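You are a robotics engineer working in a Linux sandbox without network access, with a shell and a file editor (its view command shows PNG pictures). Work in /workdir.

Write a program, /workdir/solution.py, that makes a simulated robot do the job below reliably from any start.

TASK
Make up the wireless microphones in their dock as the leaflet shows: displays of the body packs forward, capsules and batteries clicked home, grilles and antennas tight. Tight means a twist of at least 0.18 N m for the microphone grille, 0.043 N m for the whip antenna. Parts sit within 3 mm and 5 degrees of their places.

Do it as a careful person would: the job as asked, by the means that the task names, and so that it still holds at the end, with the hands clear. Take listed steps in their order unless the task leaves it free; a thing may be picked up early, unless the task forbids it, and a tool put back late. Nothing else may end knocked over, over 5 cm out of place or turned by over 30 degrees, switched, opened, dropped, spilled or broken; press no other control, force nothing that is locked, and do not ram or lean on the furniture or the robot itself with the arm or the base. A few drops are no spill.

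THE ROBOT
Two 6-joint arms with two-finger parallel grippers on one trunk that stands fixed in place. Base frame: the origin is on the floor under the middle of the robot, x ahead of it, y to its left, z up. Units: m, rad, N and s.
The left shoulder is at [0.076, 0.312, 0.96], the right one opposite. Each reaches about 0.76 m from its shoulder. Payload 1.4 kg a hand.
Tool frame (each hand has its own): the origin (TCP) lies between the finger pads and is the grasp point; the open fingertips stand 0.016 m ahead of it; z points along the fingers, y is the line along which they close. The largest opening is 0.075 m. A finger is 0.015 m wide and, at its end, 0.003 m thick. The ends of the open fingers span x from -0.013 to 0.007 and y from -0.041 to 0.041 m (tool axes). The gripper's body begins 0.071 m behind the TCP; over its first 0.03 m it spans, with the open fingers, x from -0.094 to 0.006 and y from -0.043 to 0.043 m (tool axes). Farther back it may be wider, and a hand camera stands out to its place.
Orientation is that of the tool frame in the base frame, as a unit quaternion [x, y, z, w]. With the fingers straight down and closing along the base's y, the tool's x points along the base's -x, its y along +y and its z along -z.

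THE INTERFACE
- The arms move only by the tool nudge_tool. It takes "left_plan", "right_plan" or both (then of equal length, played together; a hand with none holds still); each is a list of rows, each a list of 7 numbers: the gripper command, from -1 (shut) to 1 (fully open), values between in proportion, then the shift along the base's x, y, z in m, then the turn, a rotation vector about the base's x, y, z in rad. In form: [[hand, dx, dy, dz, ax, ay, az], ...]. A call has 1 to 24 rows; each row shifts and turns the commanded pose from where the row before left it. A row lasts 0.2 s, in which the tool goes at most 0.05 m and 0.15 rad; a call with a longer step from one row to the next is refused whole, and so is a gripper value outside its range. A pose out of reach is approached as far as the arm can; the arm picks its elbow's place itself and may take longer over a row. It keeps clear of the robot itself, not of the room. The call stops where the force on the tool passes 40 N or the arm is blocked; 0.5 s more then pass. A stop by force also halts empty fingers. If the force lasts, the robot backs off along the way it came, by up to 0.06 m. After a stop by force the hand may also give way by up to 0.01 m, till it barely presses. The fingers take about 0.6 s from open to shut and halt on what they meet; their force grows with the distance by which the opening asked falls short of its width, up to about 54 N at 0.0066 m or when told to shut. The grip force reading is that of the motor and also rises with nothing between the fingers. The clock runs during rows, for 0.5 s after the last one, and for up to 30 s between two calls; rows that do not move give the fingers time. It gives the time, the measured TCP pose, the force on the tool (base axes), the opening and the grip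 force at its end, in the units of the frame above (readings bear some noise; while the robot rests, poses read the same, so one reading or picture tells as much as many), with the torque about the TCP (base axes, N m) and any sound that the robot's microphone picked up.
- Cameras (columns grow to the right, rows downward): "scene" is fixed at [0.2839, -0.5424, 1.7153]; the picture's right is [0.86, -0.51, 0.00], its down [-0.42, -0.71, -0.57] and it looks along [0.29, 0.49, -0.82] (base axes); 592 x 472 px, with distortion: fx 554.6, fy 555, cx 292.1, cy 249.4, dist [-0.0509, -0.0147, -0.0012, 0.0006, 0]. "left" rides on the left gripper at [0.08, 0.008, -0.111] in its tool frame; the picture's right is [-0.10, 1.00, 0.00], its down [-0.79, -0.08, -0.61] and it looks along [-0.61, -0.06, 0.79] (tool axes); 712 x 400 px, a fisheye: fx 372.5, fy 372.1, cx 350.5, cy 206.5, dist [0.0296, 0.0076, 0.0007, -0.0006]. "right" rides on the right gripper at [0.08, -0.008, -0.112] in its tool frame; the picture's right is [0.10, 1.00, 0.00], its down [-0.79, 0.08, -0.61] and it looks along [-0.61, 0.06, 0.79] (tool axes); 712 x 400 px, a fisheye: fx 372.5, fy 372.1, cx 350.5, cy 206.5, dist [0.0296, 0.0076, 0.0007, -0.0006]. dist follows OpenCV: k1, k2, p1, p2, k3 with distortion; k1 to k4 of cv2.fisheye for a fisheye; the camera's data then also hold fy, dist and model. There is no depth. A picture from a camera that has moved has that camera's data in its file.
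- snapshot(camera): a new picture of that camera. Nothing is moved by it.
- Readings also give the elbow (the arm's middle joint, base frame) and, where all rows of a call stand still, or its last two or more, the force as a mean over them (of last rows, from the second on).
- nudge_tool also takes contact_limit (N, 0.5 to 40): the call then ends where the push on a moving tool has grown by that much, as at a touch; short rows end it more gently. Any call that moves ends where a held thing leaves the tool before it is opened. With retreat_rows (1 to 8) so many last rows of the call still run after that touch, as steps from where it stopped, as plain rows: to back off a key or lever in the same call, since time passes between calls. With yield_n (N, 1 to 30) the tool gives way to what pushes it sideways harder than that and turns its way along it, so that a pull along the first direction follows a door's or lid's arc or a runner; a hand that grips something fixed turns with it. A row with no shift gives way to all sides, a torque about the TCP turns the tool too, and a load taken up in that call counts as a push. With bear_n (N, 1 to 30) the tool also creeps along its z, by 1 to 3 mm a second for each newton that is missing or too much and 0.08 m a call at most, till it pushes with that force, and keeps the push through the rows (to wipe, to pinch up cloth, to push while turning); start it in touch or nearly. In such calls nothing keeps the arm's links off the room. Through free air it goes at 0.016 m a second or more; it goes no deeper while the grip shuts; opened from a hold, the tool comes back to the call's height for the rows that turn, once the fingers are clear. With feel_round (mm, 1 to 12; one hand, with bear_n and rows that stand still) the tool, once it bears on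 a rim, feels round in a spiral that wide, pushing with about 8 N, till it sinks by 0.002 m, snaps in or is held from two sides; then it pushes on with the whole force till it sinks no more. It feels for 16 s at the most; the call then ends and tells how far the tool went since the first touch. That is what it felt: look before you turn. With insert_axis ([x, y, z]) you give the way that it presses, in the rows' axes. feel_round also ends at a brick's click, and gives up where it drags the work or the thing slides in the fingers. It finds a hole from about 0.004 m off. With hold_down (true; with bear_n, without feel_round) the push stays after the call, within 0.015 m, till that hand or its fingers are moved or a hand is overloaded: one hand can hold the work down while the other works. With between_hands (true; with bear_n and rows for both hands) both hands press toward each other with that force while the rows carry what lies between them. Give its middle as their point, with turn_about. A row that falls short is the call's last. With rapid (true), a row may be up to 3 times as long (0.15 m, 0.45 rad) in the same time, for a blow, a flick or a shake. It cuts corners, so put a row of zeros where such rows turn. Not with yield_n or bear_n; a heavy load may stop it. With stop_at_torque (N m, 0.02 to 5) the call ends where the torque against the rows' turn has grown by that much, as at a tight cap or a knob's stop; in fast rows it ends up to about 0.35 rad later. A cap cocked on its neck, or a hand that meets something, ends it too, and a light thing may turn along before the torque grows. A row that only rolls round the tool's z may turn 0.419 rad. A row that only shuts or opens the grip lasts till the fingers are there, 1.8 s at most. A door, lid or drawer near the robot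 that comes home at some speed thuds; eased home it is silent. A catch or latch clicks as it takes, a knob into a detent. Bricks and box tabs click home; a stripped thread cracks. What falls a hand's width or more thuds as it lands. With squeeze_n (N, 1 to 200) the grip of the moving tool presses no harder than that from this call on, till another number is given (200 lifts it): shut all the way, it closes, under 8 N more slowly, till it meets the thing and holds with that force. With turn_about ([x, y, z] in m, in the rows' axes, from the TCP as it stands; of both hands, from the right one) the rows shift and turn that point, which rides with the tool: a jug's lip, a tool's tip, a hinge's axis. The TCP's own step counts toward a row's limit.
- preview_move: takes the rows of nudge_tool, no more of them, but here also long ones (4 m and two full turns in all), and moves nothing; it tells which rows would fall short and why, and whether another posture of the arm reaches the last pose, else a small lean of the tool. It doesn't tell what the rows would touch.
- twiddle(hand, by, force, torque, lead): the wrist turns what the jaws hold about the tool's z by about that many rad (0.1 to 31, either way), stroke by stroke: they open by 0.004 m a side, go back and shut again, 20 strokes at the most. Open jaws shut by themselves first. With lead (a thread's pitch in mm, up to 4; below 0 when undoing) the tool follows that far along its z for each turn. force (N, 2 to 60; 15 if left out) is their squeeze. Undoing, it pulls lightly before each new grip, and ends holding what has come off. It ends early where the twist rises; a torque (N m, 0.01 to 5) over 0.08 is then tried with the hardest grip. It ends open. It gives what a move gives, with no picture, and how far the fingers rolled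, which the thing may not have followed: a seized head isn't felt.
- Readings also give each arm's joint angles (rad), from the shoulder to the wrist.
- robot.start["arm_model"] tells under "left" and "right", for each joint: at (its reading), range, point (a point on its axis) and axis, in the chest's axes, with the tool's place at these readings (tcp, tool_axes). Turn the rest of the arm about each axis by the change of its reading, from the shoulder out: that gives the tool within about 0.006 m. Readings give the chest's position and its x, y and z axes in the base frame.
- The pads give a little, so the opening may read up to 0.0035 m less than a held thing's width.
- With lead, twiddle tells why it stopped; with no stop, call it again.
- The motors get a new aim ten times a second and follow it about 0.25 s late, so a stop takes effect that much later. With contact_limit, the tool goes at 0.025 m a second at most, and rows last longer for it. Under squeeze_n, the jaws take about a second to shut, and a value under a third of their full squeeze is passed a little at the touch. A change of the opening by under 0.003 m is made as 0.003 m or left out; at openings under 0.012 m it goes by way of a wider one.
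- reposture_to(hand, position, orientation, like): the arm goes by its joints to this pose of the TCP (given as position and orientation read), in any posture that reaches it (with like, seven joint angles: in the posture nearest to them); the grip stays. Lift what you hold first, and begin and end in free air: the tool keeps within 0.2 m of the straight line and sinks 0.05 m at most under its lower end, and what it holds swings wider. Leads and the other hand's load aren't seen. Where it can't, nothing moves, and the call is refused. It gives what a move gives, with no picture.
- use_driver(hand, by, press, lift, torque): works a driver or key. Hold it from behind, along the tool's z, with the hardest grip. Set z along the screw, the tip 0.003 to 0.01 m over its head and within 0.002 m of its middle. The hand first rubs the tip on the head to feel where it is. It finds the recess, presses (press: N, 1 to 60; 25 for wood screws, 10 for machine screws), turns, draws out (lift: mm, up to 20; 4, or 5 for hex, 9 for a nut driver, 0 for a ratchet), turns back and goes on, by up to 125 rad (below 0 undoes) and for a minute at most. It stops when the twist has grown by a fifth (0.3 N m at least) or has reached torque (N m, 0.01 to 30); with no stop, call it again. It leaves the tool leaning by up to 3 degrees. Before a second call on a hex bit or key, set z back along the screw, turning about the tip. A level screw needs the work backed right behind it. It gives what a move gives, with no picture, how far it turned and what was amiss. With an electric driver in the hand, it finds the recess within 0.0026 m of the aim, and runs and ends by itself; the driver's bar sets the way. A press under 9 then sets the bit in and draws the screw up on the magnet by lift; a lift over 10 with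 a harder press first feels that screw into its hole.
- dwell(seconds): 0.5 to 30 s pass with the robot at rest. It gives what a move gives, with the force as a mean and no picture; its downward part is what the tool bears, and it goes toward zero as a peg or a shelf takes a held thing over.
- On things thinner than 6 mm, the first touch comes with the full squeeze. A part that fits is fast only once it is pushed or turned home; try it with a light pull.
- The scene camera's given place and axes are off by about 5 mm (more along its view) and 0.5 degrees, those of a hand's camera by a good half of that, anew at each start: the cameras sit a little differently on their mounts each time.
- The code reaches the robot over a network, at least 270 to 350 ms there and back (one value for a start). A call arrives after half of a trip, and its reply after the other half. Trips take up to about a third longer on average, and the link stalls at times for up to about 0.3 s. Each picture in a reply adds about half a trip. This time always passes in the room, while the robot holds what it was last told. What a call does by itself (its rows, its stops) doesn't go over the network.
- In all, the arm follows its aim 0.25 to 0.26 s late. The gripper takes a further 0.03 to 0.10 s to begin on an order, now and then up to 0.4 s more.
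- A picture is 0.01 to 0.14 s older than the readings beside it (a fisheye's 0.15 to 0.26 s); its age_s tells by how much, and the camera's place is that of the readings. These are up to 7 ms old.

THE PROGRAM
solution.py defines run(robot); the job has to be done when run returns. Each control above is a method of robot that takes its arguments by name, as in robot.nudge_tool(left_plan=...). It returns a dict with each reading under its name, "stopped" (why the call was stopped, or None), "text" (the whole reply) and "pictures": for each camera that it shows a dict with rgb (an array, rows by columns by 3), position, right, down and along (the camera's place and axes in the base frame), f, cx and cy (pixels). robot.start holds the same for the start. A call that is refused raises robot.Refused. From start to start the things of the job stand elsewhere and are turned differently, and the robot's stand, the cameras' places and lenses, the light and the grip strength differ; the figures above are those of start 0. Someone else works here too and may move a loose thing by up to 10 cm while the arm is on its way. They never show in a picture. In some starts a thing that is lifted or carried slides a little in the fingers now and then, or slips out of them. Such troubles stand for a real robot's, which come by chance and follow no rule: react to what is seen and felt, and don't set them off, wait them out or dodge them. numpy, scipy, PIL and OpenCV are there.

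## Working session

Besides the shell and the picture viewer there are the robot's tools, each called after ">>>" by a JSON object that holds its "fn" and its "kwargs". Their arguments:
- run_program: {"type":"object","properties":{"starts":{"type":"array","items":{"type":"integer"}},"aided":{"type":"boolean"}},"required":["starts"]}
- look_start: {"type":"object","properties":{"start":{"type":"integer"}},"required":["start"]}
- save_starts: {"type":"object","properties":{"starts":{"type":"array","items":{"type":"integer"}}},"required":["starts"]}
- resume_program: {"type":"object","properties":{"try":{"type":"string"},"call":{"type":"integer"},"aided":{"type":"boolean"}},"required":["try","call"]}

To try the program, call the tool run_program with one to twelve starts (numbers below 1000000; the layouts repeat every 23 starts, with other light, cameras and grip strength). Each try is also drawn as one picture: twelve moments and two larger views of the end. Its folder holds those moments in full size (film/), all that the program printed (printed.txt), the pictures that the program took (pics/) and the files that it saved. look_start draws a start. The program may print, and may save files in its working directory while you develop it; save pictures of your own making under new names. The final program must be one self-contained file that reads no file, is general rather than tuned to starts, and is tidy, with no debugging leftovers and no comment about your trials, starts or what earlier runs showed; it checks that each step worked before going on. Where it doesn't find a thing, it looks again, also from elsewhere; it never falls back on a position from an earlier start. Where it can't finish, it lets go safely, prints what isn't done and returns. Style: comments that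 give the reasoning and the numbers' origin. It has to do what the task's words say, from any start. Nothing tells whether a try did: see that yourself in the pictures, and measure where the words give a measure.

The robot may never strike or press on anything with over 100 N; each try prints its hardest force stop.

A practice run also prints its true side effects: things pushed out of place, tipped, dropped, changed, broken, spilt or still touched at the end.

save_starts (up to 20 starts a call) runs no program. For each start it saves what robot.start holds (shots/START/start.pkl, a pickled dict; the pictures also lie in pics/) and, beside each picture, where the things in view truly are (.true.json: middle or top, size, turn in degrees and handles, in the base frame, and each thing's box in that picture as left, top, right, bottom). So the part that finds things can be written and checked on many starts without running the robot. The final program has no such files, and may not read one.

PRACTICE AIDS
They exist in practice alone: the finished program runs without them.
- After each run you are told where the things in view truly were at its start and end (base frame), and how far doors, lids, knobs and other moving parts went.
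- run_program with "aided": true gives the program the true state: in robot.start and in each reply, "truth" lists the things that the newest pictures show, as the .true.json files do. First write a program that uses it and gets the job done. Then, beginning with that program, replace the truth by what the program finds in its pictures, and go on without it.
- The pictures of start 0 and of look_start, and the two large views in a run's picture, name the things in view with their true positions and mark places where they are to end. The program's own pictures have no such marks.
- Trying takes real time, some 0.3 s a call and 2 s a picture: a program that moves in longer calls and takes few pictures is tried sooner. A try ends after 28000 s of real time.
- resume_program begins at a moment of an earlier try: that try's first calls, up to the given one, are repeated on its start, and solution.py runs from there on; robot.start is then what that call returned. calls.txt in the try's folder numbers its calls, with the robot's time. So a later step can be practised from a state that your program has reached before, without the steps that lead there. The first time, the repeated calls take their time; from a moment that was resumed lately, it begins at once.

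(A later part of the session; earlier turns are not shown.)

```bash
cd /workdir && cat src/f_plan.py src/g_skills.py
```

```text
# ----------------------------------------------------------------------------
# Choosing grasps. A part goes to its seat in one grasp if some grasp fits both
# where it lies and where it belongs; else it is put down on the way, turned or
# nearer the other arm, and taken anew.
# ----------------------------------------------------------------------------
TILTS = np.r_[-165:0:15, 0:40:10, 40:80:5, 80:130:10, 135:181:15] * DEG
APPROACH_GAP, RELEASE_GAP = 16 * MM, 8 * MM  # opening beyond the part's width
BACK_OFF = 60 * MM
NO = np.inf


class Grasps:
    """Tool poses in a part's frame, each with the width of the part there and a cost."""

    def __init__(self, rows):
        self.T, self.width, self.cost = (np.array(column) for column in zip(*rows))


def grasps_of(*families):
    """Each family is (azimuths, width, heights, contacts), in degrees and mm.

    The jaws close square to the part's length; the tool tilts from that length by any of TILTS.
    A height is (how far up the part, cost); a contact is (x, z, cost), the spot on the pads that takes it.
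    """
    return Grasps([(shift(0, 0, height * MM) @ leaning(azimuth * DEG, tilt) @ shift(-x * MM, 0, -z * MM),
                    width * MM, dear + shallow)
                   for azimuths, width, heights, contacts in families
                   for azimuth in azimuths for height, dear in heights for x, z, shallow in contacts for tilt in TILTS])


DEEP, SHALLOW, TIP = (0, 2, 0.0), (1.5, 8, 0.3), (2, 11.5, 0.7)
PACK_GRASPS = grasps_of(((90, 270), 64, ((62, 0.3), (72, 0.5)), (DEEP, SHALLOW)),
                        ((0, 180), 32, ((58, 0.0), (70, 0.1)), (DEEP,)))
RING_GRASPS = grasps_of(((0,), 35, ((6.5, 0), (8, 0.3), (9.5, 0.8)), (TIP,)))
GRASPS = {
    HANDLE: grasps_of(((0,), 33, ((75, 0.1), (95, 0.0), (115, 0.3)), (DEEP, SHALLOW))),
    RED_RING: RING_GRASPS, BLUE_RING: RING_GRASPS,
    CAPSULE: grasps_of(((0,), 20, ((15, 0), (18, 0.3)), (DEEP, SHALLOW, TIP))),
    GRILLE: grasps_of(((0,), 47, ((31, 0),), (DEEP, SHALLOW))),
    BLACK_PACK: PACK_GRASPS, BEIGE_PACK: PACK_GRASPS,
    ANTENNA: grasps_of(((0,), 12.8, ((22, 0), (26, 0.2)), (DEEP, SHALLOW, TIP))),
    BATTERY: grasps_of(((90, 270), 36, ((31, 0), (52, 0)), (SHALLOW, TIP, (2.5, 13, 1.0))),
                       ((0, 180), 14, ((52, 0),), (SHALLOW,))),
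}

# Shut fingers press with the front edge of their tips; these poses hover 4 mm over a part's top.
FINGER_EDGE, PRESS_HOVER = np.array([6.5, 0, 16.5]) * MM, 4 * MM
PRESSES = {shape: grasps_of((azimuths, 0, (((shape.size[2] + PRESS_HOVER) / MM, 0),), ((*FINGER_EDGE[::2] / MM, 0),)))
           for shape, azimuths in ((CAPSULE, (0,)), (BATTERY, range(0, 180, 15)))}


def alike(shape, T):
    """The poses that can't be told from T, as far as jaws that close level can use them."""
    if shape is BATTERY:
        return T @ rot_z(np.array([0, np.pi]))
    if shape not in ROUND:
        return T[None]
    if abs(T[2, 2]) > 0.9:
        return T @ rot_z(np.arange(0, 360, 10) * DEG)
    return T @ rot_z(np.arctan2(T[2, 1], T[2, 0]) + np.array([0, np.pi]))


def strain(q):
    """The cost of a posture: joints near their ends, an elbow nearly straight, a wrist bent far sideways."""
    room = joint_room(q)
    cost = 2.5 * np.exp(-np.maximum(room, 0) / 0.12) + 0.8 * np.exp(-np.maximum(q[..., 2] - ELBOW_BEND, 0) / 0.3)
    return np.where((room > 0.05) & (q[..., 2] > ELBOW_BEND + 0.12), cost + 0.35 * q[..., 4] ** 2, NO)


def hardest_push(side, q, point):
    """The robot calls its arm blocked when a wrist joint gives way by 0.45 rad, which takes 4.5 N m."""
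    return 4.2 / np.maximum(np.abs(levers(side, q, point)[..., 3:]).max(-1), 0.01)


class Station:
    """A pose of a part with the cost of each arm, equivalent pose and grasp there.

    Reach is cheap to reckon and done at once; room is looked at only when a plan wants the station.
    The hand has to be able to back off, to `lift` the part and to open by `gap`; with `swing`, to turn
    it clockwise by so many steps of 10 degrees; with `pushing`, it should be able to bear down hard.
    """

    def __init__(self, world, thing, T, lift=0.03, gap=APPROACH_GAP, grasps=None, toll=0.0, swing=0, pushing=False):
        self.world, self.thing, self.T, self.lift, self.gap, self.swing = world, thing, T, lift, gap, swing
        self.grasps, self.poses, self.checked = grasps or GRASPS[thing.shape], alike(thing.shape, T), False
        tools = self.poses[:, None] @ self.grasps.T
        stops = np.array([tools, tools @ shift(0, 0, -BACK_OFF), shift(0, 0, lift) @ tools])
        # The jaws have to close level and come from above or from the side.
        usable = (np.abs(tools[..., 2, 1]) < 0.3) & (tools[..., 2, 2] < 0.2)
        self.q = np.zeros((2, 3) + usable.shape + (6,))
        self.cost = np.full((2,) + usable.shape, NO)
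        for a, arm in enumerate(world.arms):
            q = arm.joints(stops[:, usable])
            self.q[a][:, usable] = q
            weak = np.maximum(28 - hardest_push(arm.side, q[0], FINGER_EDGE), 0) if pushing else 0
            self.cost[a][usable] = strain(q).max(0) + toll + 0.3 * weak

    def check(self):
        if self.checked:
            return self
        for a, arm in enumerate(self.world.arms):
            for stop, where in enumerate((self.T, self.T, None)):
                v, g = np.nonzero(np.isfinite(self.cost[a]))
                for part in (slice(k, k + 200) for k in range(0, len(v), 200)):
                    room = self.world.room(arm, self.q[a, stop, v[part], g[part]], self.grasps.width[g[part]] + self.gap,
                                           instead={self.thing: where}, low=True, partner=(arm.partner.home, WIDEST))
                    self.cost[a, v[part], g[part]] += np.where(
                        room > 0.5 * MM, (3, 2, 1)[stop] * np.exp(-np.abs(room) / (3.5 * MM)), NO)
        self.cost = np.max([np.roll(self.cost, steps, 1) for steps in range(self.swing + 1)], 0)
        self.checked = True
        return self

    def best(self):
        return self.cost.min(1)

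    def pose_for(self, a, g):
        return self.poses[self.cost[a, :, g].argmin()]


def plan_legs(start, goal, stops):
    """The cheapest chain of (arm index, grasp index, from, to) between two stations, or None."""
    start.check()
    goal.check()
    grasp_cost = start.grasps.cost
    while True:
        via = np.array([stop.best() for stop in stops]).reshape((len(stops),) + start.best().shape)
        # holding[n][arm, grasp]: the cost of having the part in that grasp after putting it down n times
        holding, came = [start.best() + grasp_cost], []
        for _ in range(3 if stops else 0):
            arriving = (holding[-1] + via).reshape(len(stops), -1)
            leaving = arriving.min(1)[:, None, None] + via + grasp_cost
            came.append((leaving.argmin(0), arriving.argmin(1)))
            holding.append(leaving.min(0))
        totals = np.array(holding) + goal.best()
        if not np.isfinite(totals.min()):
            return None
        n, a, g = np.unravel_index(totals.argmin(), totals.shape)
        legs, to = [], goal
        for stop_for, grasp_for in reversed(came[:n]):
            s = stop_for[a, g]
            legs.insert(0, (a, g, stops[s], to))
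            to, (a, g) = stops[s], np.unravel_index(grasp_for[s], via.shape[1:])
        legs.insert(0, (a, g, start, to))
        unchecked = [leg[3] for leg in legs if not leg[3].checked]
        if not unchecked:
            return legs
        for stop in unchecked:
            stop.check()


# Screwing. Straight down, the hands reach hardly any seat, so a hand takes the part from the side and
# swings round it, stroke by stroke.
SWING_STEP = 5 * DEG
SWING_GAP = 12 * MM
TURNING = {GRILLE: GRASPS[GRILLE], ANTENNA: grasps_of(((0,), 12.8, ((22, 0),), (DEEP, SHALLOW)))}
HOLDING = grasps_of(((0,), 33, ((75, 0), (95, 0), (115, 0)), (DEEP, SHALLOW)))


class Swings:
    """The headings from which an arm can grip an upright part, for each grasp of a set."""

    def __init__(self, world, arm, T, grasps, instead=None):
        self.world, self.arm, self.grasps, self.instead = world, arm, grasps, instead
        tools = T @ rot_z(np.arange(0, 2 * np.pi - 1e-6, SWING_STEP))[:, None] @ grasps.T
        self.q = arm.joints(np.array([tools, tools @ shift(0, 0, -BACK_OFF)]))
        self.cost = np.where((tools[..., 2, 2] < 0.2) & (tools[..., 2, 0] < 0.1), strain(self.q) + grasps.cost, NO)
        self.cost = self.cleared(self.cost, (arm.partner.home, WIDEST))

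    def cleared(self, cost, partner):
        cost = cost.copy()
        where = np.nonzero(np.isfinite(cost))
        for part in (tuple(w[k:k + 200] for w in where) for k in range(0, len(where[0]), 200)):
            room = self.world.room(self.arm, self.q[part], self.grasps.width[0] + SWING_GAP,
                                   instead=self.instead, partner=partner)
            cost[part] += np.where(room > 2.5 * MM, 2 * np.exp(-np.abs(room) / (5 * MM)), NO)
        return cost

    def widest(self, partner=None, toll=30):
        """The best (cost, grasp, lowest heading, highest heading, heading to come and go by).

        Wide swings need few strokes; the `toll` says how much that matters.
        """
        at, away = self.cleared(self.cost, partner) if partner else self.cost
        best, worst, entry = (NO,), at, away
        for steps in range(1, 21):
            worst, entry = np.maximum(worst, np.roll(at, -steps, 0)), np.minimum(entry, np.roll(away, -steps, 0))
            total = worst + 0.3 * entry + toll / steps
            k, g = np.unravel_index(total.argmin(), total.shape)
            if steps >= 3 and total[k, g] < best[0]:
                door = np.roll(away[:, g], -k)[:steps + 1].argmin()
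                best = (total[k, g], g, *((k + np.array([0, steps, door])) * SWING_STEP))
        return best


def plan_pair(world, handle, grille, T, holders, holding=HOLDING):
    """How one arm can hold the handle at pose T while the other turns the grille: (cost, arm, grasp, swing)."""
    best = (NO,)
    instead = {handle: T, **{t: T @ t.local for t in world.things if t.parent is handle}}
    for holder in holders:
        holds = Swings(world, holder, T, holding, instead)
        cost = holds.cost.max(0)
        if not np.isfinite(cost).any():
            continue
        swings = Swings(world, holder.partner, T @ grille.local, TURNING[GRILLE], instead)
        for k in range(0, len(cost), 2):
            # Of the grasps from one heading, a flat and low one leaves most room above it.
            g = (cost[k] + 20 * place(holding.T, (-0.09, 0, -0.07))[:, 0, 2]).argmin()
            if np.isfinite(cost[k, g]):
                swing = swings.widest((holds.q[0, k, g], holding.width[g]), toll=12)
                if swing[0] + cost[k, g] < best[0]:
                    best = (swing[0] + cost[k, g], holder, rot_z(k * SWING_STEP) @ holding.T[g], swing)
    return best


# ----------------------------------------------------------------------------
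# Seats: where each part belongs, and how it goes in
# ----------------------------------------------------------------------------
class Fit:
    """Heights are in mm above a part's final place: it first meets its seat at `entry`, and goes down to
    `landing` by its own weight or is let go there. `aim` is how exactly it has to be lined up, and `play`
    how far it can shift (mm) and lean (degrees) once it sits."""

    def __init__(self, entry, landing, squeeze, aim, play, **station):
        self.entry, self.landing, self.squeeze, self.aim = entry * MM, landing * MM, squeeze, aim * MM
        self.play, self.station = spread_of(play[0], play[1]), {'gap': RELEASE_GAP, **station}


RING_FIT, PACK_FIT = Fit(20, 0, 15, 0.5, (0.3, 0.3)), Fit(36, 0, 40, 0.5, (0.6, 0.7))
FITS = {
    HANDLE: Fit(36, 0, 40, 0.8, (0.4, 0.4)), RED_RING: RING_FIT, BLUE_RING: RING_FIT,
    CAPSULE: Fit(8, 1.5, 35, 0.5, (0.3, 0.3), pushing=True),
    GRILLE: Fit(36, 3, 30, 0.5, (0.3, 0.3)),
    BLACK_PACK: PACK_FIT, BEIGE_PACK: PACK_FIT,
    # On its short stud the antenna stands safely only once its thread has caught, so it is turned at once.
    ANTENNA: Fit(6, 1.8, 15, 0.4, (0.15, 0.3), swing=3),
    # The antenna stands 6 mm from the battery's side, so the fingers can only start the battery in its slot.
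    BATTERY: Fit(47.5, 35.5, 30, 0.5, (0.3, 0.4), gap=5 * MM),
}


class Seat:
    def __init__(self, world, place_name, shape, below, at=(0, 0, 0)):
        self.world, self.shape, self.below, self.home = world, shape, below, shift(np.multiply(at, MM))
        self.name, self.fit, self.done = '%s %s' % (place_name, shape.name), FITS.get(shape), False

    @property
    def part(self):
        return next((thing for thing in self.world.things if thing.seat is self), None)

    def at(self, height):
        """The pose of a part so high above its place."""
        return self.below.part.T @ self.home @ shift(0, 0, height)

    def miss(self, thing):
        """How far a part's foot is off the seat's axis, how high it is above its place, and how much it leans."""
        local = inverse(self.at(0)) @ thing.T
        return np.hypot(*local[:2, 3]), local[2, 3], angle_between(local[:3, 2], UP)

    def station(self, thing, grasps=None):
        fit = self.fit
        return Station(self.world, thing, self.at(fit.landing), fit.entry - fit.landing + 0.02, grasps=grasps, **fit.station)


# ----------------------------------------------------------------------------
# Carrying things
# ----------------------------------------------------------------------------
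IN_HAND = spread_of((1.2, 0.4, 1.2), (0.6, 1.5, 0.6))  # the jaws fix y; a part can slide and rock between them
FULL_SQUEEZE = 200


class Hands:
    def __init__(self, world):
        self.world = world

    def travel(self, arm, q):
        """Go to a posture by a clear way."""
        route = self.world.route(arm, q)
        if route is None:
            raise Trouble('no clear way for the %s arm' % arm.side)
        arm.follow(route)

    def park(self, arm):
        if np.abs(arm.goal - arm.home).max() > 0.1:
            self.travel(arm, arm.home)

    def go_and_view(self, arm, points, cost):
        """Bring an arm's camera to where it sees the points."""
        for q in islice(self.world.viewpoints(arm, np.array(points), cost), 3):
            route = self.world.route(arm, q)
            if route:
                arm.follow(route)
                return True
        return False

    def call_witness(self, arm, points):
        """A camera judges distance poorly, so the free hand's looks on from the side. Gives the arms that look."""
        sight = points[0] - arm.camera.T[:3, 3]
        heading = np.arctan2(sight[1], sight[0])
        came = self.go_and_view(arm.partner, points, lambda azimuth, elevation, distance: (
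            10 * distance + 3 * np.cos(azimuth - heading) ** 2 + 2 * np.abs(elevation - 20 * DEG)))
        return [arm.partner, arm] if came else [arm]

    def see(self, arm, thing):
        length, share = self.world.look(arm).get(thing, (0, 0))
        if length < 8 or share < 0.45:
            raise Trouble('the %s is not where it was thought to be' % thing.name)

    def check_load(self, arm):
        """Make sure that the thing is still in the hand, and see how it lies there now."""
        thing = arm.load
        if arm.width < arm.load_width - 5 * MM:
            self.unload(arm)
            self.world.forget(thing)
            raise Trouble('the %s slipped out of the %s hand' % (thing.name, arm.side))
        thing.shake(1.5)
        self.see(arm, thing)

    def approach(self, arm, thing, grasp, width, gap):
        """Bring the open jaws round a thing, looking again on the way in."""
        world, opening = self.world, min(width + gap, WIDEST)
        if abs(arm.width - opening) > 2 * MM:
            arm.open_to(opening)
        self.travel(arm, arm.joints(thing.T @ grasp @ shift(0, 0, -BACK_OFF)))
        for back, within in ((0.022, 2 * MM), (0, 1 * MM)):
            self.see(arm, thing)
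            T = thing.T @ grasp @ shift(0, 0, -back)
            path = arm.line(T)
            if joint_room(path).min() < 0.02 or world.room(arm, path, opening, low=True).min() < -1.5 * MM:
                raise Trouble('the %s lies otherwise than planned for' % thing.name)
            arm.go(T, 0.5, within)
        if np.linalg.norm((arm.T - T)[:3, 3]) > 4 * MM:
            raise Trouble('the fingers did not get round the %s' % thing.name)

    def grip(self, arm, thing, width, squeeze):
        arm.shut(squeeze)
        if not -5 * MM < arm.width - width < 3 * MM:
            arm.open_to(width + RELEASE_GAP)
            raise Trouble('the jaws did not close on the %s' % thing.name)

    def pick(self, arm, thing, start, g):
        """Take a thing from its station in grasp number g, and lift it."""
        grasp, width = start.grasps.T[g], start.grasps.width[g]
        thing.origin = thing.origin @ inverse(thing.T) @ start.pose_for(self.world.arms.index(arm), g)
        self.park(arm.partner)
        self.approach(arm, thing, grasp, width, start.gap)
        self.grip(arm, thing, width, FITS[thing.shape].squeeze)
        # Closing centres the part and turns it square to the pads; the rest stays as it lay.
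        miss = gap(inverse(arm.T) @ thing.T @ grasp, np.eye(4)) * [1, 0, 1, 0, 1, 0]
        thing.rest_on(arm, small_move(miss) @ inverse(grasp), IN_HAND, np.zeros(3))
        thing.seat, arm.load, arm.load_width = None, thing, arm.width
        arm.lag.carry(0.6)
        arm.go(shift(0, 0, start.lift) @ arm.T)
        self.check_load(arm)

    def tool_for(self, arm, T):
        """The tool pose that gives the held thing the pose T."""
        return T @ inverse(arm.load.local)

    def held_grasp(self, arm):
        return Grasps([(inverse(arm.load.local), arm.load_width + MM, 0.0)])

    def carry_to(self, arm, T):
        """Bring the held thing to a pose in the air; if it has slid on the way, allow for that."""
        self.travel(arm, arm.joints(self.tool_for(arm, T)))
        self.check_load(arm)

    def unload(self, arm):
        arm.load = None
        arm.lag.carry(0)

    def back_off(self, arm):
        path = arm.line(arm.T @ shift(0, 0, -BACK_OFF), arm.T)
        reachable = np.cumprod(joint_room(path) > 0).sum()
        arm.follow(path[:max(reachable, 1)], speed=0.5)

    def let_go(self, arm, gap):
        self.unload(arm)
        arm.open_to(arm.width + gap + 1.5 * MM)
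        self.back_off(arm)
        arm.allow_for_strain()

    def put_down(self, arm, T):
        thing = arm.load
        self.carry_to(arm, shift(0, 0, 0.03) @ T)
        arm.go(self.tool_for(arm, shift(0, 0, 0.006) @ T), within=2 * MM)
        arm.follow(arm.line(self.tool_for(arm, shift(0, 0, -0.003) @ T)), speed=0.2, free=False)
        thing.rest_on(None, shift(*(thing.T - T)[:2, 3], 0) @ T, RESTING)
        thing.shake(2)
        self.let_go(arm, APPROACH_GAP / 2)
        self.see(arm, thing)

    def stops(self, thing, grasps=None):
        """Stations where a thing could be put down on the way."""
        shape = thing.shape
        return [Station(self.world, thing, resting(shape, rest, xy, heading), grasps=grasps, toll=1.2)
                for xy in self.world.free_spots(thing) for rest in RESTS.get(shape, [UPRIGHT])
                for heading in ([0] if shape in ROUND and rest is UPRIGHT else np.arange(0, 360, 20) * DEG)]

    def set_aside(self, arm, wanted=None):
        """Put the held thing down at the wanted pose or, if it lies in the hand unfit for that, wherever it can go."""
        a, grasp = self.world.arms.index(arm), self.held_grasp(arm)
        stops = sorted(self.stops(arm.load, grasp), key=lambda stop: stop.best()[a, 0])
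        if wanted is not None:
            stops.insert(0, Station(self.world, arm.load, wanted, grasps=grasp))
        for stop in stops:
            if stop.best()[a, 0] < NO and stop.check().best()[a, 0] < NO:
                return self.put_down(arm, stop.pose_for(a, 0))
        raise Trouble('no place to put the %s down' % arm.load.name)

    def plan(self, thing, seat):
        """Legs that bring a thing to its seat. Between close neighbours the jaws open less."""
        goal, stops = seat.station(thing), self.stops(thing)
        lift = FITS[thing.shape].entry + 0.01 if thing.parent and thing.shape is not ANTENNA else 0.03
        for opening in (APPROACH_GAP, RELEASE_GAP):
            legs = plan_legs(Station(self.world, thing, thing.T, lift, opening), goal, stops)
            if legs:
                return legs
        return None

    def fetch(self, things, seat):
        """Get one of the things into a hand that can seat it. Gives that arm and the part's spin on the seat."""
        for _ in range(5):
            thing, legs = next(((t, legs) for t in things for legs in [self.plan(t, seat)] if legs), (None, None))
            if not legs:
                raise Trouble('no grasp brings a %s to its place' % seat.shape.name)
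            a, g, start, end = legs[0]
            arm, things = self.world.arms[a], [thing]
            print('  legs', [(self.world.arms[l[0]].side, int(TILTS[l[1] % len(TILTS)] / DEG + .5), int(l[1] // len(TILTS)), round(float(l[2].best()[l[0], l[1]]), 1), round(float(l[3].best()[l[0], l[1]]), 1)) for l in legs])  # DEV
            self.pick(arm, thing, start, g)
            if len(legs) > 1:
                self.set_aside(arm, end.T)
                continue
            goal = seat.station(thing, self.held_grasp(arm)).check()
            if goal.best()[a, 0] < NO:
                return arm, inverse(goal.T) @ goal.pose_for(a, 0)
            self.set_aside(arm)
        raise Trouble('the %s took too many grasps' % seat.shape.name)
```

```bash
cd /workdir && cat src/h_fitting.py src/i_job.py
```

```text
# ----------------------------------------------------------------------------
# Fitting parts: setting them in, pressing them home, screwing them tight
# ----------------------------------------------------------------------------
HOVER = 6 * MM
# Where to aim, try by try, when a part lands on the rim of its seat: twice at the middle, then round it.
HOPS = [(0, 0)] * 2 + [(radius * MM * np.cos(a), radius * MM * np.sin(a))
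                       for radius, first in ((1.1, 0), (2.0, 30)) for a in (first + np.array([0, 120, 240, 60, 180, 300])) * DEG]


class Fitter(Hands):
    def landing(self, arm, mouth):
        """Turns of turntable, shoulder and elbow that bring the held thing's foot to a point, and how far off
        it would land, sideways and outward, if the shoulder turned alone."""
        foot = arm.load.T[:3, 3]
        J = arm.jacobian_at(foot)[:, :3]
        turns = np.linalg.solve(J, mouth - foot)
        across = J - np.outer(J[:, 1], J[2] / J[2, 1])
        return turns, (np.linalg.norm(across, axis=0) * np.abs(turns))[[0, 2]]

    def line_up(self, arm, mouth, within):
        """Trim single joints till the shoulder alone would set the held thing's foot on a point.

        Each joint that moves adds its own stick and slip, so the last millimetres are left to just one.
        """
        for _ in range(10):
            turns, miss = self.landing(arm, mouth)
            if miss.max() < within:
                return True
            foot = arm.load.T[:3, 3]
            rise, change = arm.jacobian_at(foot)[2], np.zeros(6)
            change[[0, 2]] = turns[[0, 2]] * (miss > within)
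            height = foot[2] - mouth[2] + rise @ change
            if not 3 * MM < height < 10 * MM:
                change[1] = (HOVER - height) / rise[1]
            arm.trim(change)
        return False

    def relax(self, arm):
        """Stop pushing, and stay."""
        arm.follow([arm.q], free=False)
        arm.allow_for_strain()

    def insert(self, arm, seat, spin):
        """Set the held thing into its seat and lower it to its landing. Gives the arms that look on."""
        world, thing, fit = self.world, arm.load, seat.fit
        self.carry_to(arm, seat.at(fit.entry + 0.02) @ spin)
        eyes = self.call_witness(arm, place(seat.at(fit.entry), [(0, 0, 0), (0, 0, 0.008)]))
        if len(eyes) > 1:
            world.look(arm.partner)

        def tool(height):
            return self.tool_for(arm, seat.at(height) @ spin)

        for hop in HOPS:
            arm.go(tool(fit.entry + HOVER), 0.3, 2 * MM, thing.local[:3, 3])
            for _ in range(3):
                for eye in eyes:
                    world.look(eye)
                mouth = place(seat.at(fit.entry - MM), (*hop, 0))
                was = self.landing(arm, mouth)[1].max()
                if self.line_up(arm, mouth, fit.aim) and was < 4 * fit.aim:
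                    break
            print('   hop', np.array(hop) * 1e3, 'lined up', gap(thing.T, seat.at(fit.entry) @ spin) * 1e3, tr(world, thing))  # DEV
            for _ in range(3):
                turns = self.landing(arm, seat.at(fit.entry - 0.005)[:3, 3])[0]
                arm.trim(np.eye(6)[1] * turns[1])
                if seat.miss(thing)[1] < fit.entry - 0.003:
                    break
            print('   set in', gap(thing.T, seat.at(fit.entry) @ spin) * 1e3, tr(world, thing))  # DEV
            # A part that slips off under a push sends the hand diving, so only one that is well in gets pushed.
            for force, depth in ((0, 0.0025), (2, 0.008), (5, 0.008)):
                height = seat.miss(thing)[1]
                if fit.landing + 1.5 * MM < height < fit.entry - depth:
                    arm.follow(arm.line(tool(fit.landing - 1.5 * MM), arm.T), speed=0.25, free=False,
                               push=(-force * UP, seat.at(height)[:3, 3]))
                    print('   lowered', force, gap(thing.T, seat.at(fit.landing) @ spin) * 1e3, tr(world, thing))  # DEV
            if seat.miss(thing)[1] < fit.landing + 3 * MM:
                self.relax(arm)
                thing.shake(1)
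                seat.below.part.shake(1)
                for eye in eyes:
                    world.look(eye)
                aside, height, _ = seat.miss(thing)
                print('   seen', gap(thing.T, seat.at(fit.landing) @ spin) * 1e3, tr(world, thing, seat.below.part))  # DEV
                if aside < 2.5 * MM and abs(height - fit.landing) < min(3 * MM, 0.5 * (fit.entry - fit.landing)):
                    return eyes
            arm.follow(arm.line(shift(0, 0, fit.entry + HOVER - seat.miss(thing)[1]) @ arm.T, arm.T), speed=0.3)
            arm.allow_for_strain()
            self.check_load(arm)
        raise Trouble('the %s did not go in' % seat.name)

    def leave_in(self, arm, seat, spin, height):
        """Let go of a part that stands in its seat at about that height."""
        thing = arm.load
        thing.seat = seat
        thing.rest_on(seat.below.part, seat.home @ shift(0, 0, height) @ spin, seat.fit.play, seat.home[:3, 3])
        # Let go above its place, a part may slide down by itself.
        thing.loosen(spread_of((0, 0, 0.5 + 0.3 * height / MM), 0))
        self.let_go(arm, seat.fit.station['gap'])
        self.see(arm, thing)

    def press(self, arm, tool, point):
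        """Bear straight down with a point of the tool from the pose `tool`, ever harder, till a click is heard."""
        top = place(tool, point)

        def height():
            return place(arm.T, point)[2]

        def bear(forces, z):
            T = shift(0, 0, z - top[2]) @ tool
            arm.follow([arm.joints(T)] * len(forces), speed=0.25, free=False, rest=2,
                       push=[(-force * UP, place(T, point)) for force in forces])

        force, most = 0.0, min(28, hardest_push(arm.side, arm.q, point))
        for _ in range(30):
            was = height()
            bear([force], was - 4 * MM)
            print('   press %.1f' % force, (place(arm.T, point) - top) * 1e3, arm.force, arm.heard)  # DEV
            slid = np.linalg.norm((place(arm.T, point) - top)[:2]) > 9 * MM
            stalled = was - height() < 1.5 * MM
            if self.clicked(arm) or slid or (stalled and force == most):
                break
            force = min(force + 2 * stalled, most)
        bear(np.linspace(force, 0, 4)[1:], height() + 0.3 * MM * force)
        arm.allow_for_strain()
        return self.clicked(arm)

    def clicked(self, arm):
        return 'snap' in arm.heard or 'click' in arm.heard

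    def press_with_fingertips(self, seat):
        world, thing = self.world, seat.part
        station = Station(world, thing, seat.at(0), seat.miss(thing)[1] + 0.02, 0, PRESSES[thing.shape], pushing=True).check()
        if station.cost.min() == NO:
            raise Trouble('no hand can press the %s' % seat.name)
        a, v, g = np.unravel_index(station.cost.argmin(), station.cost.shape)
        arm, above = world.arms[a], inverse(station.T) @ station.poses[v] @ station.grasps.T[g]
        print('   press with', arm.side, 'tilt %.0f' % (TILTS[g % len(TILTS)] / DEG), 'cost %.1f' % station.cost.min())  # DEV
        self.park(arm.partner)
        arm.shut(10)

        def tool(lift):
            # When the catch gives, the tips slip back toward the arm, so they start beyond the middle.
            T = seat.at(seat.miss(thing)[1] + lift) @ above
            return shift(2.5 * MM * unit(T[:3, 2] * [1, 1, 0])) @ T

        self.travel(arm, arm.joints(tool(0.015) @ shift(0, 0, -0.03)))
        self.see(arm, thing)
        for eye in self.call_witness(arm, place(thing.T, [(0, 0, thing.shape.size[2])]))[:-1]:
            world.look(eye)
        arm.go(tool(0.003), within=1.5 * MM, point=FINGER_EDGE)
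        for eye in world.arms:
            world.look(eye)
        arm.go(tool(0.002), within=1 * MM, point=FINGER_EDGE)
        arm.heard = ''
        clicked = self.press(arm, tool(-PRESS_HOVER), FINGER_EDGE)
        sunk = place(inverse(seat.at(thing.shape.size[2])) @ arm.T, FINGER_EDGE)[2]
        thing.origin = shift(0, 0, (0 if clicked else max(sunk, 0)) - seat.miss(thing)[1]) @ thing.origin
        thing.loosen(spread_of((0, 0, 2), 0))
        arm.go(shift(0, 0, 0.012) @ arm.T)
        self.back_off(arm)
        arm.allow_for_strain()
        arm.open_to(0.05)
        self.see(arm, thing)
        return clicked


class Strokes:
    """A hand that stands round an upright part and turns it clockwise, a swing at a time."""

    def __init__(self, hands, arm, thing, swing):
        self.hands, self.arm, self.thing = hands, arm, thing
        _, g, self.low, self.high, self.door = swing
        self.grasp, self.width = TURNING[thing.shape].T[g], TURNING[thing.shape].width[g]
        self.heading, self.turned = self.door, 0.0
        print('   strokes', arm.side, 'tilt %.0f' % (TILTS[g % len(TILTS)] / DEG), 'cost %.1f' % swing[0], np.array(swing[2:]) / DEG)  # DEV
        hands.approach(arm, thing, rot_z(self.door) @ self.grasp, self.width, SWING_GAP)
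        # A look from each end of the swing teaches the estimate this arm's errors there.
        for end in (self.low, self.high):
            self.axis = thing.T
            self.swing_to(end)
            hands.see(arm, thing)
        self.axis = thing.T

    def swing_to(self, heading, **options):
        headings = np.linspace(self.heading, heading, int(abs(heading - self.heading) / (6 * DEG)) + 2)[1:]
        self.heading = heading
        self.arm.follow(self.arm.joints(self.axis @ rot_z(headings) @ self.grasp), **options)

    def stroke(self, squeeze):
        """Gives the twist that each arm reads at the stroke's end. The squeeze limits it: the pads slip first."""
        arm = self.arm
        self.swing_to(self.high)
        self.hands.grip(arm, self.thing, self.width, squeeze)
        self.swing_to(self.low, speed=0.8, free=False, rest=2)
        twists = arm.torque[2], -arm.partner.torque[2]
        print('   stroke sq %.0f' % squeeze, 'twist %.2f %.2f' % twists, 'miss', gap(arm.T, arm.tool(arm.goal))[:3] * 1e3, tr(self.hands.world, self.thing, self.thing.parent))  # DEV
        self.turned += self.high - self.low
        arm.open_to(self.width + SWING_GAP)
        return twists

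    def leave(self):
        self.swing_to(self.door)
        self.hands.back_off(self.arm)


# ----------------------------------------------------------------------------
# The job
# ----------------------------------------------------------------------------
TURN = 2 * np.pi
ATTEMPTS = 6


class Job(Fitter):
    def __init__(self, robot):
        super().__init__(World(robot))
        world = self.world
        self.dock = Seat(world, 'the', DOCK, None)
        channels = ('CH1', 'CH2', 'CH3', 'CH4')
        # The seats in the leaflet's order. Their places are measured from parts that sit home.
        handles = [Seat(world, name, HANDLE, self.dock, (*xy, 10)) for name, xy in zip(channels, SOCKETS)]
        packs = [Seat(world, name, shape, self.dock, (x, y + 0.5, 10))
                 for name, shape, (x, y) in zip(channels[2:], (BLACK_PACK, BEIGE_PACK), POCKETS)]

        def pair(shapes, below, at):
            return [Seat(world, seat.name[:3], shape, seat, at) for shape, seat in zip(shapes, below)]

        self.seats = (handles + pair((RED_RING, BLUE_RING), handles, (0, 0, 135))
                      + pair([CAPSULE] * 2, handles, (0, 0, 155.5)) + pair([GRILLE] * 2, handles, (0, 0, 147))
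                      + packs + pair([ANTENNA] * 2, packs, (22, 0, 82.5)) + pair([BATTERY] * 2, packs, (-8.8, 0, 33.6)))

    def mount(self, seat):
        """Bring a loose part to its seat and leave it there. A capsule is clicked home while still held."""
        loose = sorted(self.loose(seat.shape), key=lambda t: np.linalg.norm(t.middle - seat.at(0)[:3, 3]))
        arm, spin = self.fetch(loose, seat)
        arm.heard, thing, height = '', arm.load, seat.fit.landing
        self.insert(arm, seat, spin)
        if seat.shape is CAPSULE:
            seat.clicked = self.clicked(arm) or self.press(arm, self.tool_for(arm, seat.at(height) @ spin), thing.local[:3, 3])
            height = 0
        elif seat.shape is ANTENNA:
            self.park(arm.partner)
            spins = spin @ rot_z(-np.arange(5, 31, 5) * DEG)
            arm.follow(arm.joints(self.tool_for(arm, seat.at(height - MM) @ spins)), speed=0.6, free=False)
            spin = spins[-1]
        self.leave_in(arm, seat, spin, height)

    def lone_strokes(self, thing):
        swings = [Swings(self.world, arm, thing.T, TURNING[thing.shape]).widest() for arm in self.world.arms]
        a = np.argmin([swing[0] for swing in swings])
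        if swings[a][0] == NO:
            raise Trouble('no hand can turn the %s' % thing.name)
        self.park(self.world.arms[a].partner)
        return Strokes(self, self.world.arms[a], thing, swings[a])

    def sink(self, seat):
        """A part that has been screwed down is at its final height."""
        seat.part.origin = shift(0, 0, -seat.miss(seat.part)[1]) @ seat.part.origin
        seat.part.loosen(spread_of((0, 0, 1), 0))

    def screw_antenna(self, seat):
        """The pocket holds the pack. The thread is three turns long; then the pads slip, the later the harder they grip."""
        strokes = self.lone_strokes(seat.part)
        friction = []
        while seat.turned + strokes.turned < 2.6 * TURN or len(friction) < 2:
            friction.append(strokes.stroke(6)[0])
        tight = 0
        while tight < 2 and strokes.turned < 6 * TURN:
            # The arm's own friction reads as 0.05 N m or so; a twist counts that stands well clear of it.
            tight += strokes.stroke(30)[0] - min(np.median(friction), 0.08) > 2 * 0.043
        seat.turned += strokes.turned
        strokes.leave()
        self.sink(seat)
        self.see(strokes.arm, seat.part)
        if tight < 2:
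            raise Trouble('the %s did not come tight' % seat.name)

    def screw_grille(self, seat):
        """One hand runs the grille down its three turns. Then the handle spins along, so the other has to hold it."""
        world, grille, handle = self.world, seat.part, seat.below.part
        if seat.turned < 3.4 * TURN:
            strokes = self.lone_strokes(grille)
            while seat.turned + strokes.turned < 3.4 * TURN:
                strokes.stroke(10)
            seat.turned += strokes.turned
            strokes.leave()
            self.sink(seat)
            self.see(strokes.arm, grille)
        plan = plan_pair(world, handle, grille, handle.T, world.arms)
        print('   pair cost %.1f' % plan[0])  # DEV
        if plan[0] == NO:
            return self.tighten_in_air(seat)
        _, holder, hold, swing = plan
        self.park(holder.partner)
        self.approach(holder, handle, hold, HOLDING.width[0], SWING_GAP)
        self.grip(holder, handle, HOLDING.width[0], FULL_SQUEEZE)
        tight = self.tighten(holder, grille, swing)
        self.let_go(holder, SWING_GAP)
        if not tight:
            raise Trouble('the %s did not come tight' % seat.name)

    def tighten(self, holder, grille, swing):
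        """The holding arm stands still, so its wrist reads the twist to about 0.04 N m."""
        grille.parent.shake(1)
        strokes = Strokes(self, holder.partner, grille, swing)
        squeeze, twist, idle = 24, 0, -holder.torque[2]
        while twist < 0.3 and strokes.turned < 3 * TURN:
            twist = strokes.stroke(squeeze)[1] - idle
            if twist > 0.1:
                squeeze = min(1.3 * squeeze, 54)
        strokes.leave()
        self.park(holder.partner)
        return twist >= 0.3

    def tighten_in_air(self, seat):
        """Only one arm reaches the socket: it lifts the microphone toward the other, and puts it back after."""
        world, grille, socket, handle = self.world, seat.part, seat.below, seat.below.part
        start = Station(world, handle, handle.T, socket.fit.entry + 0.02, SWING_GAP, HOLDING).check()
        flatness = 20 * place(HOLDING.T, (-0.09, 0, -0.07))[:, 0, 2]
        if start.cost.min() == NO:
            raise Trouble('no hand can hold the %s' % socket.name)
        a, g = np.unravel_index((start.best() + flatness).argmin(), start.best().shape)
        holder = world.arms[a]
        self.pick(holder, handle, start, g)
        holder.shut(FULL_SQUEEZE)
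        places = [shift(x, y, handle.T[2, 3] + 0.03) for x in (0.4, 0.5, 0.6) for y in (-0.1, 0, 0.1)]
        plans = [plan_pair(world, handle, grille, T, [holder], self.held_grasp(holder)) for T in places]
        k = np.argmin([plan[0] for plan in plans])
        print('   air', [round(float(plan[0]), 1) for plan in plans])  # DEV
        tight = False
        if plans[k][0] < NO:
            _, _, hold, (cost, g, *headings) = plans[k]
            self.carry_to(holder, places[k] @ hold @ handle.local)
            # The swing's headings were counted from the handle before it was turned.
            spin = hold @ handle.local
            turned = np.arctan2(spin[1, 0], spin[0, 0])
            tight = self.tighten(holder, grille, (cost, g, *(np.array(headings) - turned)))
        self.put_back(holder, socket)
        if not tight:
            raise Trouble('the %s did not come tight' % seat.name)

    def put_back(self, arm, seat):
        self.check_load(arm)
        a, goal = self.world.arms.index(arm), seat.station(arm.load, self.held_grasp(arm)).check()
        if goal.best()[a, 0] == NO:
            raise Trouble('the %s cannot go back as it is held' % seat.name)
        spin = inverse(goal.T) @ goal.pose_for(a, 0)
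        self.insert(arm, seat, spin)
        self.leave_in(arm, seat, spin, 0)

    def complete(self, seat):
        if seat.part is None:
            seat.clicked, seat.turned = False, 0.0
            self.mount(seat)
        if seat.shape in PRESSES and not seat.clicked:
            seat.clicked = self.press_with_fingertips(seat)
            if not seat.clicked:
                raise Trouble('the %s did not click' % seat.name)
        elif seat.shape is GRILLE:
            self.screw_grille(seat)
        elif seat.shape is ANTENNA:
            self.screw_antenna(seat)
        aside, height, lean = seat.miss(seat.part)
        print('   result', np.array([aside / MM, height / MM, lean / DEG]), vs_truth(self.world, seat.part))  # DEV
        if np.hypot(aside, height) > 3 * MM or lean > 5 * DEG:
            seat.part.seat = None
            raise Trouble('the %s does not sit in its place' % seat.name)

    def clear_hands(self):
        """After trouble: put down what is held, let go of what is gripped, and bring both arms home."""
        for arm in sorted(self.world.arms, key=lambda arm: arm.load is not None):
            for _ in range(3):
                try:
                    if arm.load:
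                        self.check_load(arm)
                        self.set_aside(arm)
                    if arm.grip < 0 and arm.width > 5 * MM and arm.grip == -1:
                        arm.open_to(arm.width + RELEASE_GAP)
                    self.park(arm)
                    break
                except Trouble as trouble:
                    print(trouble)

    def work(self):
        self.survey()
        self.world.all(DOCK)[0].seat, self.dock.done = self.dock, True
        self.do_seats()

    def do_seats(self):
        for seat in self.seats:
            for _ in range(ATTEMPTS if seat.below.done and not seat.done else 0):
                print('== %s  t=%.0f' % (seat.name, self.world.robot.t))  # DEV
                try:
                    self.complete(seat)
                    seat.done = True
                    checkpoint(self.world.robot, self)  # DEV
                    break
                except Trouble as trouble:
                    print('TROUBLE', trouble)
                    self.clear_hands()
        self.clear_hands()
        for seat in self.seats:
            if not seat.done:
                print('not done:', seat.name)
```

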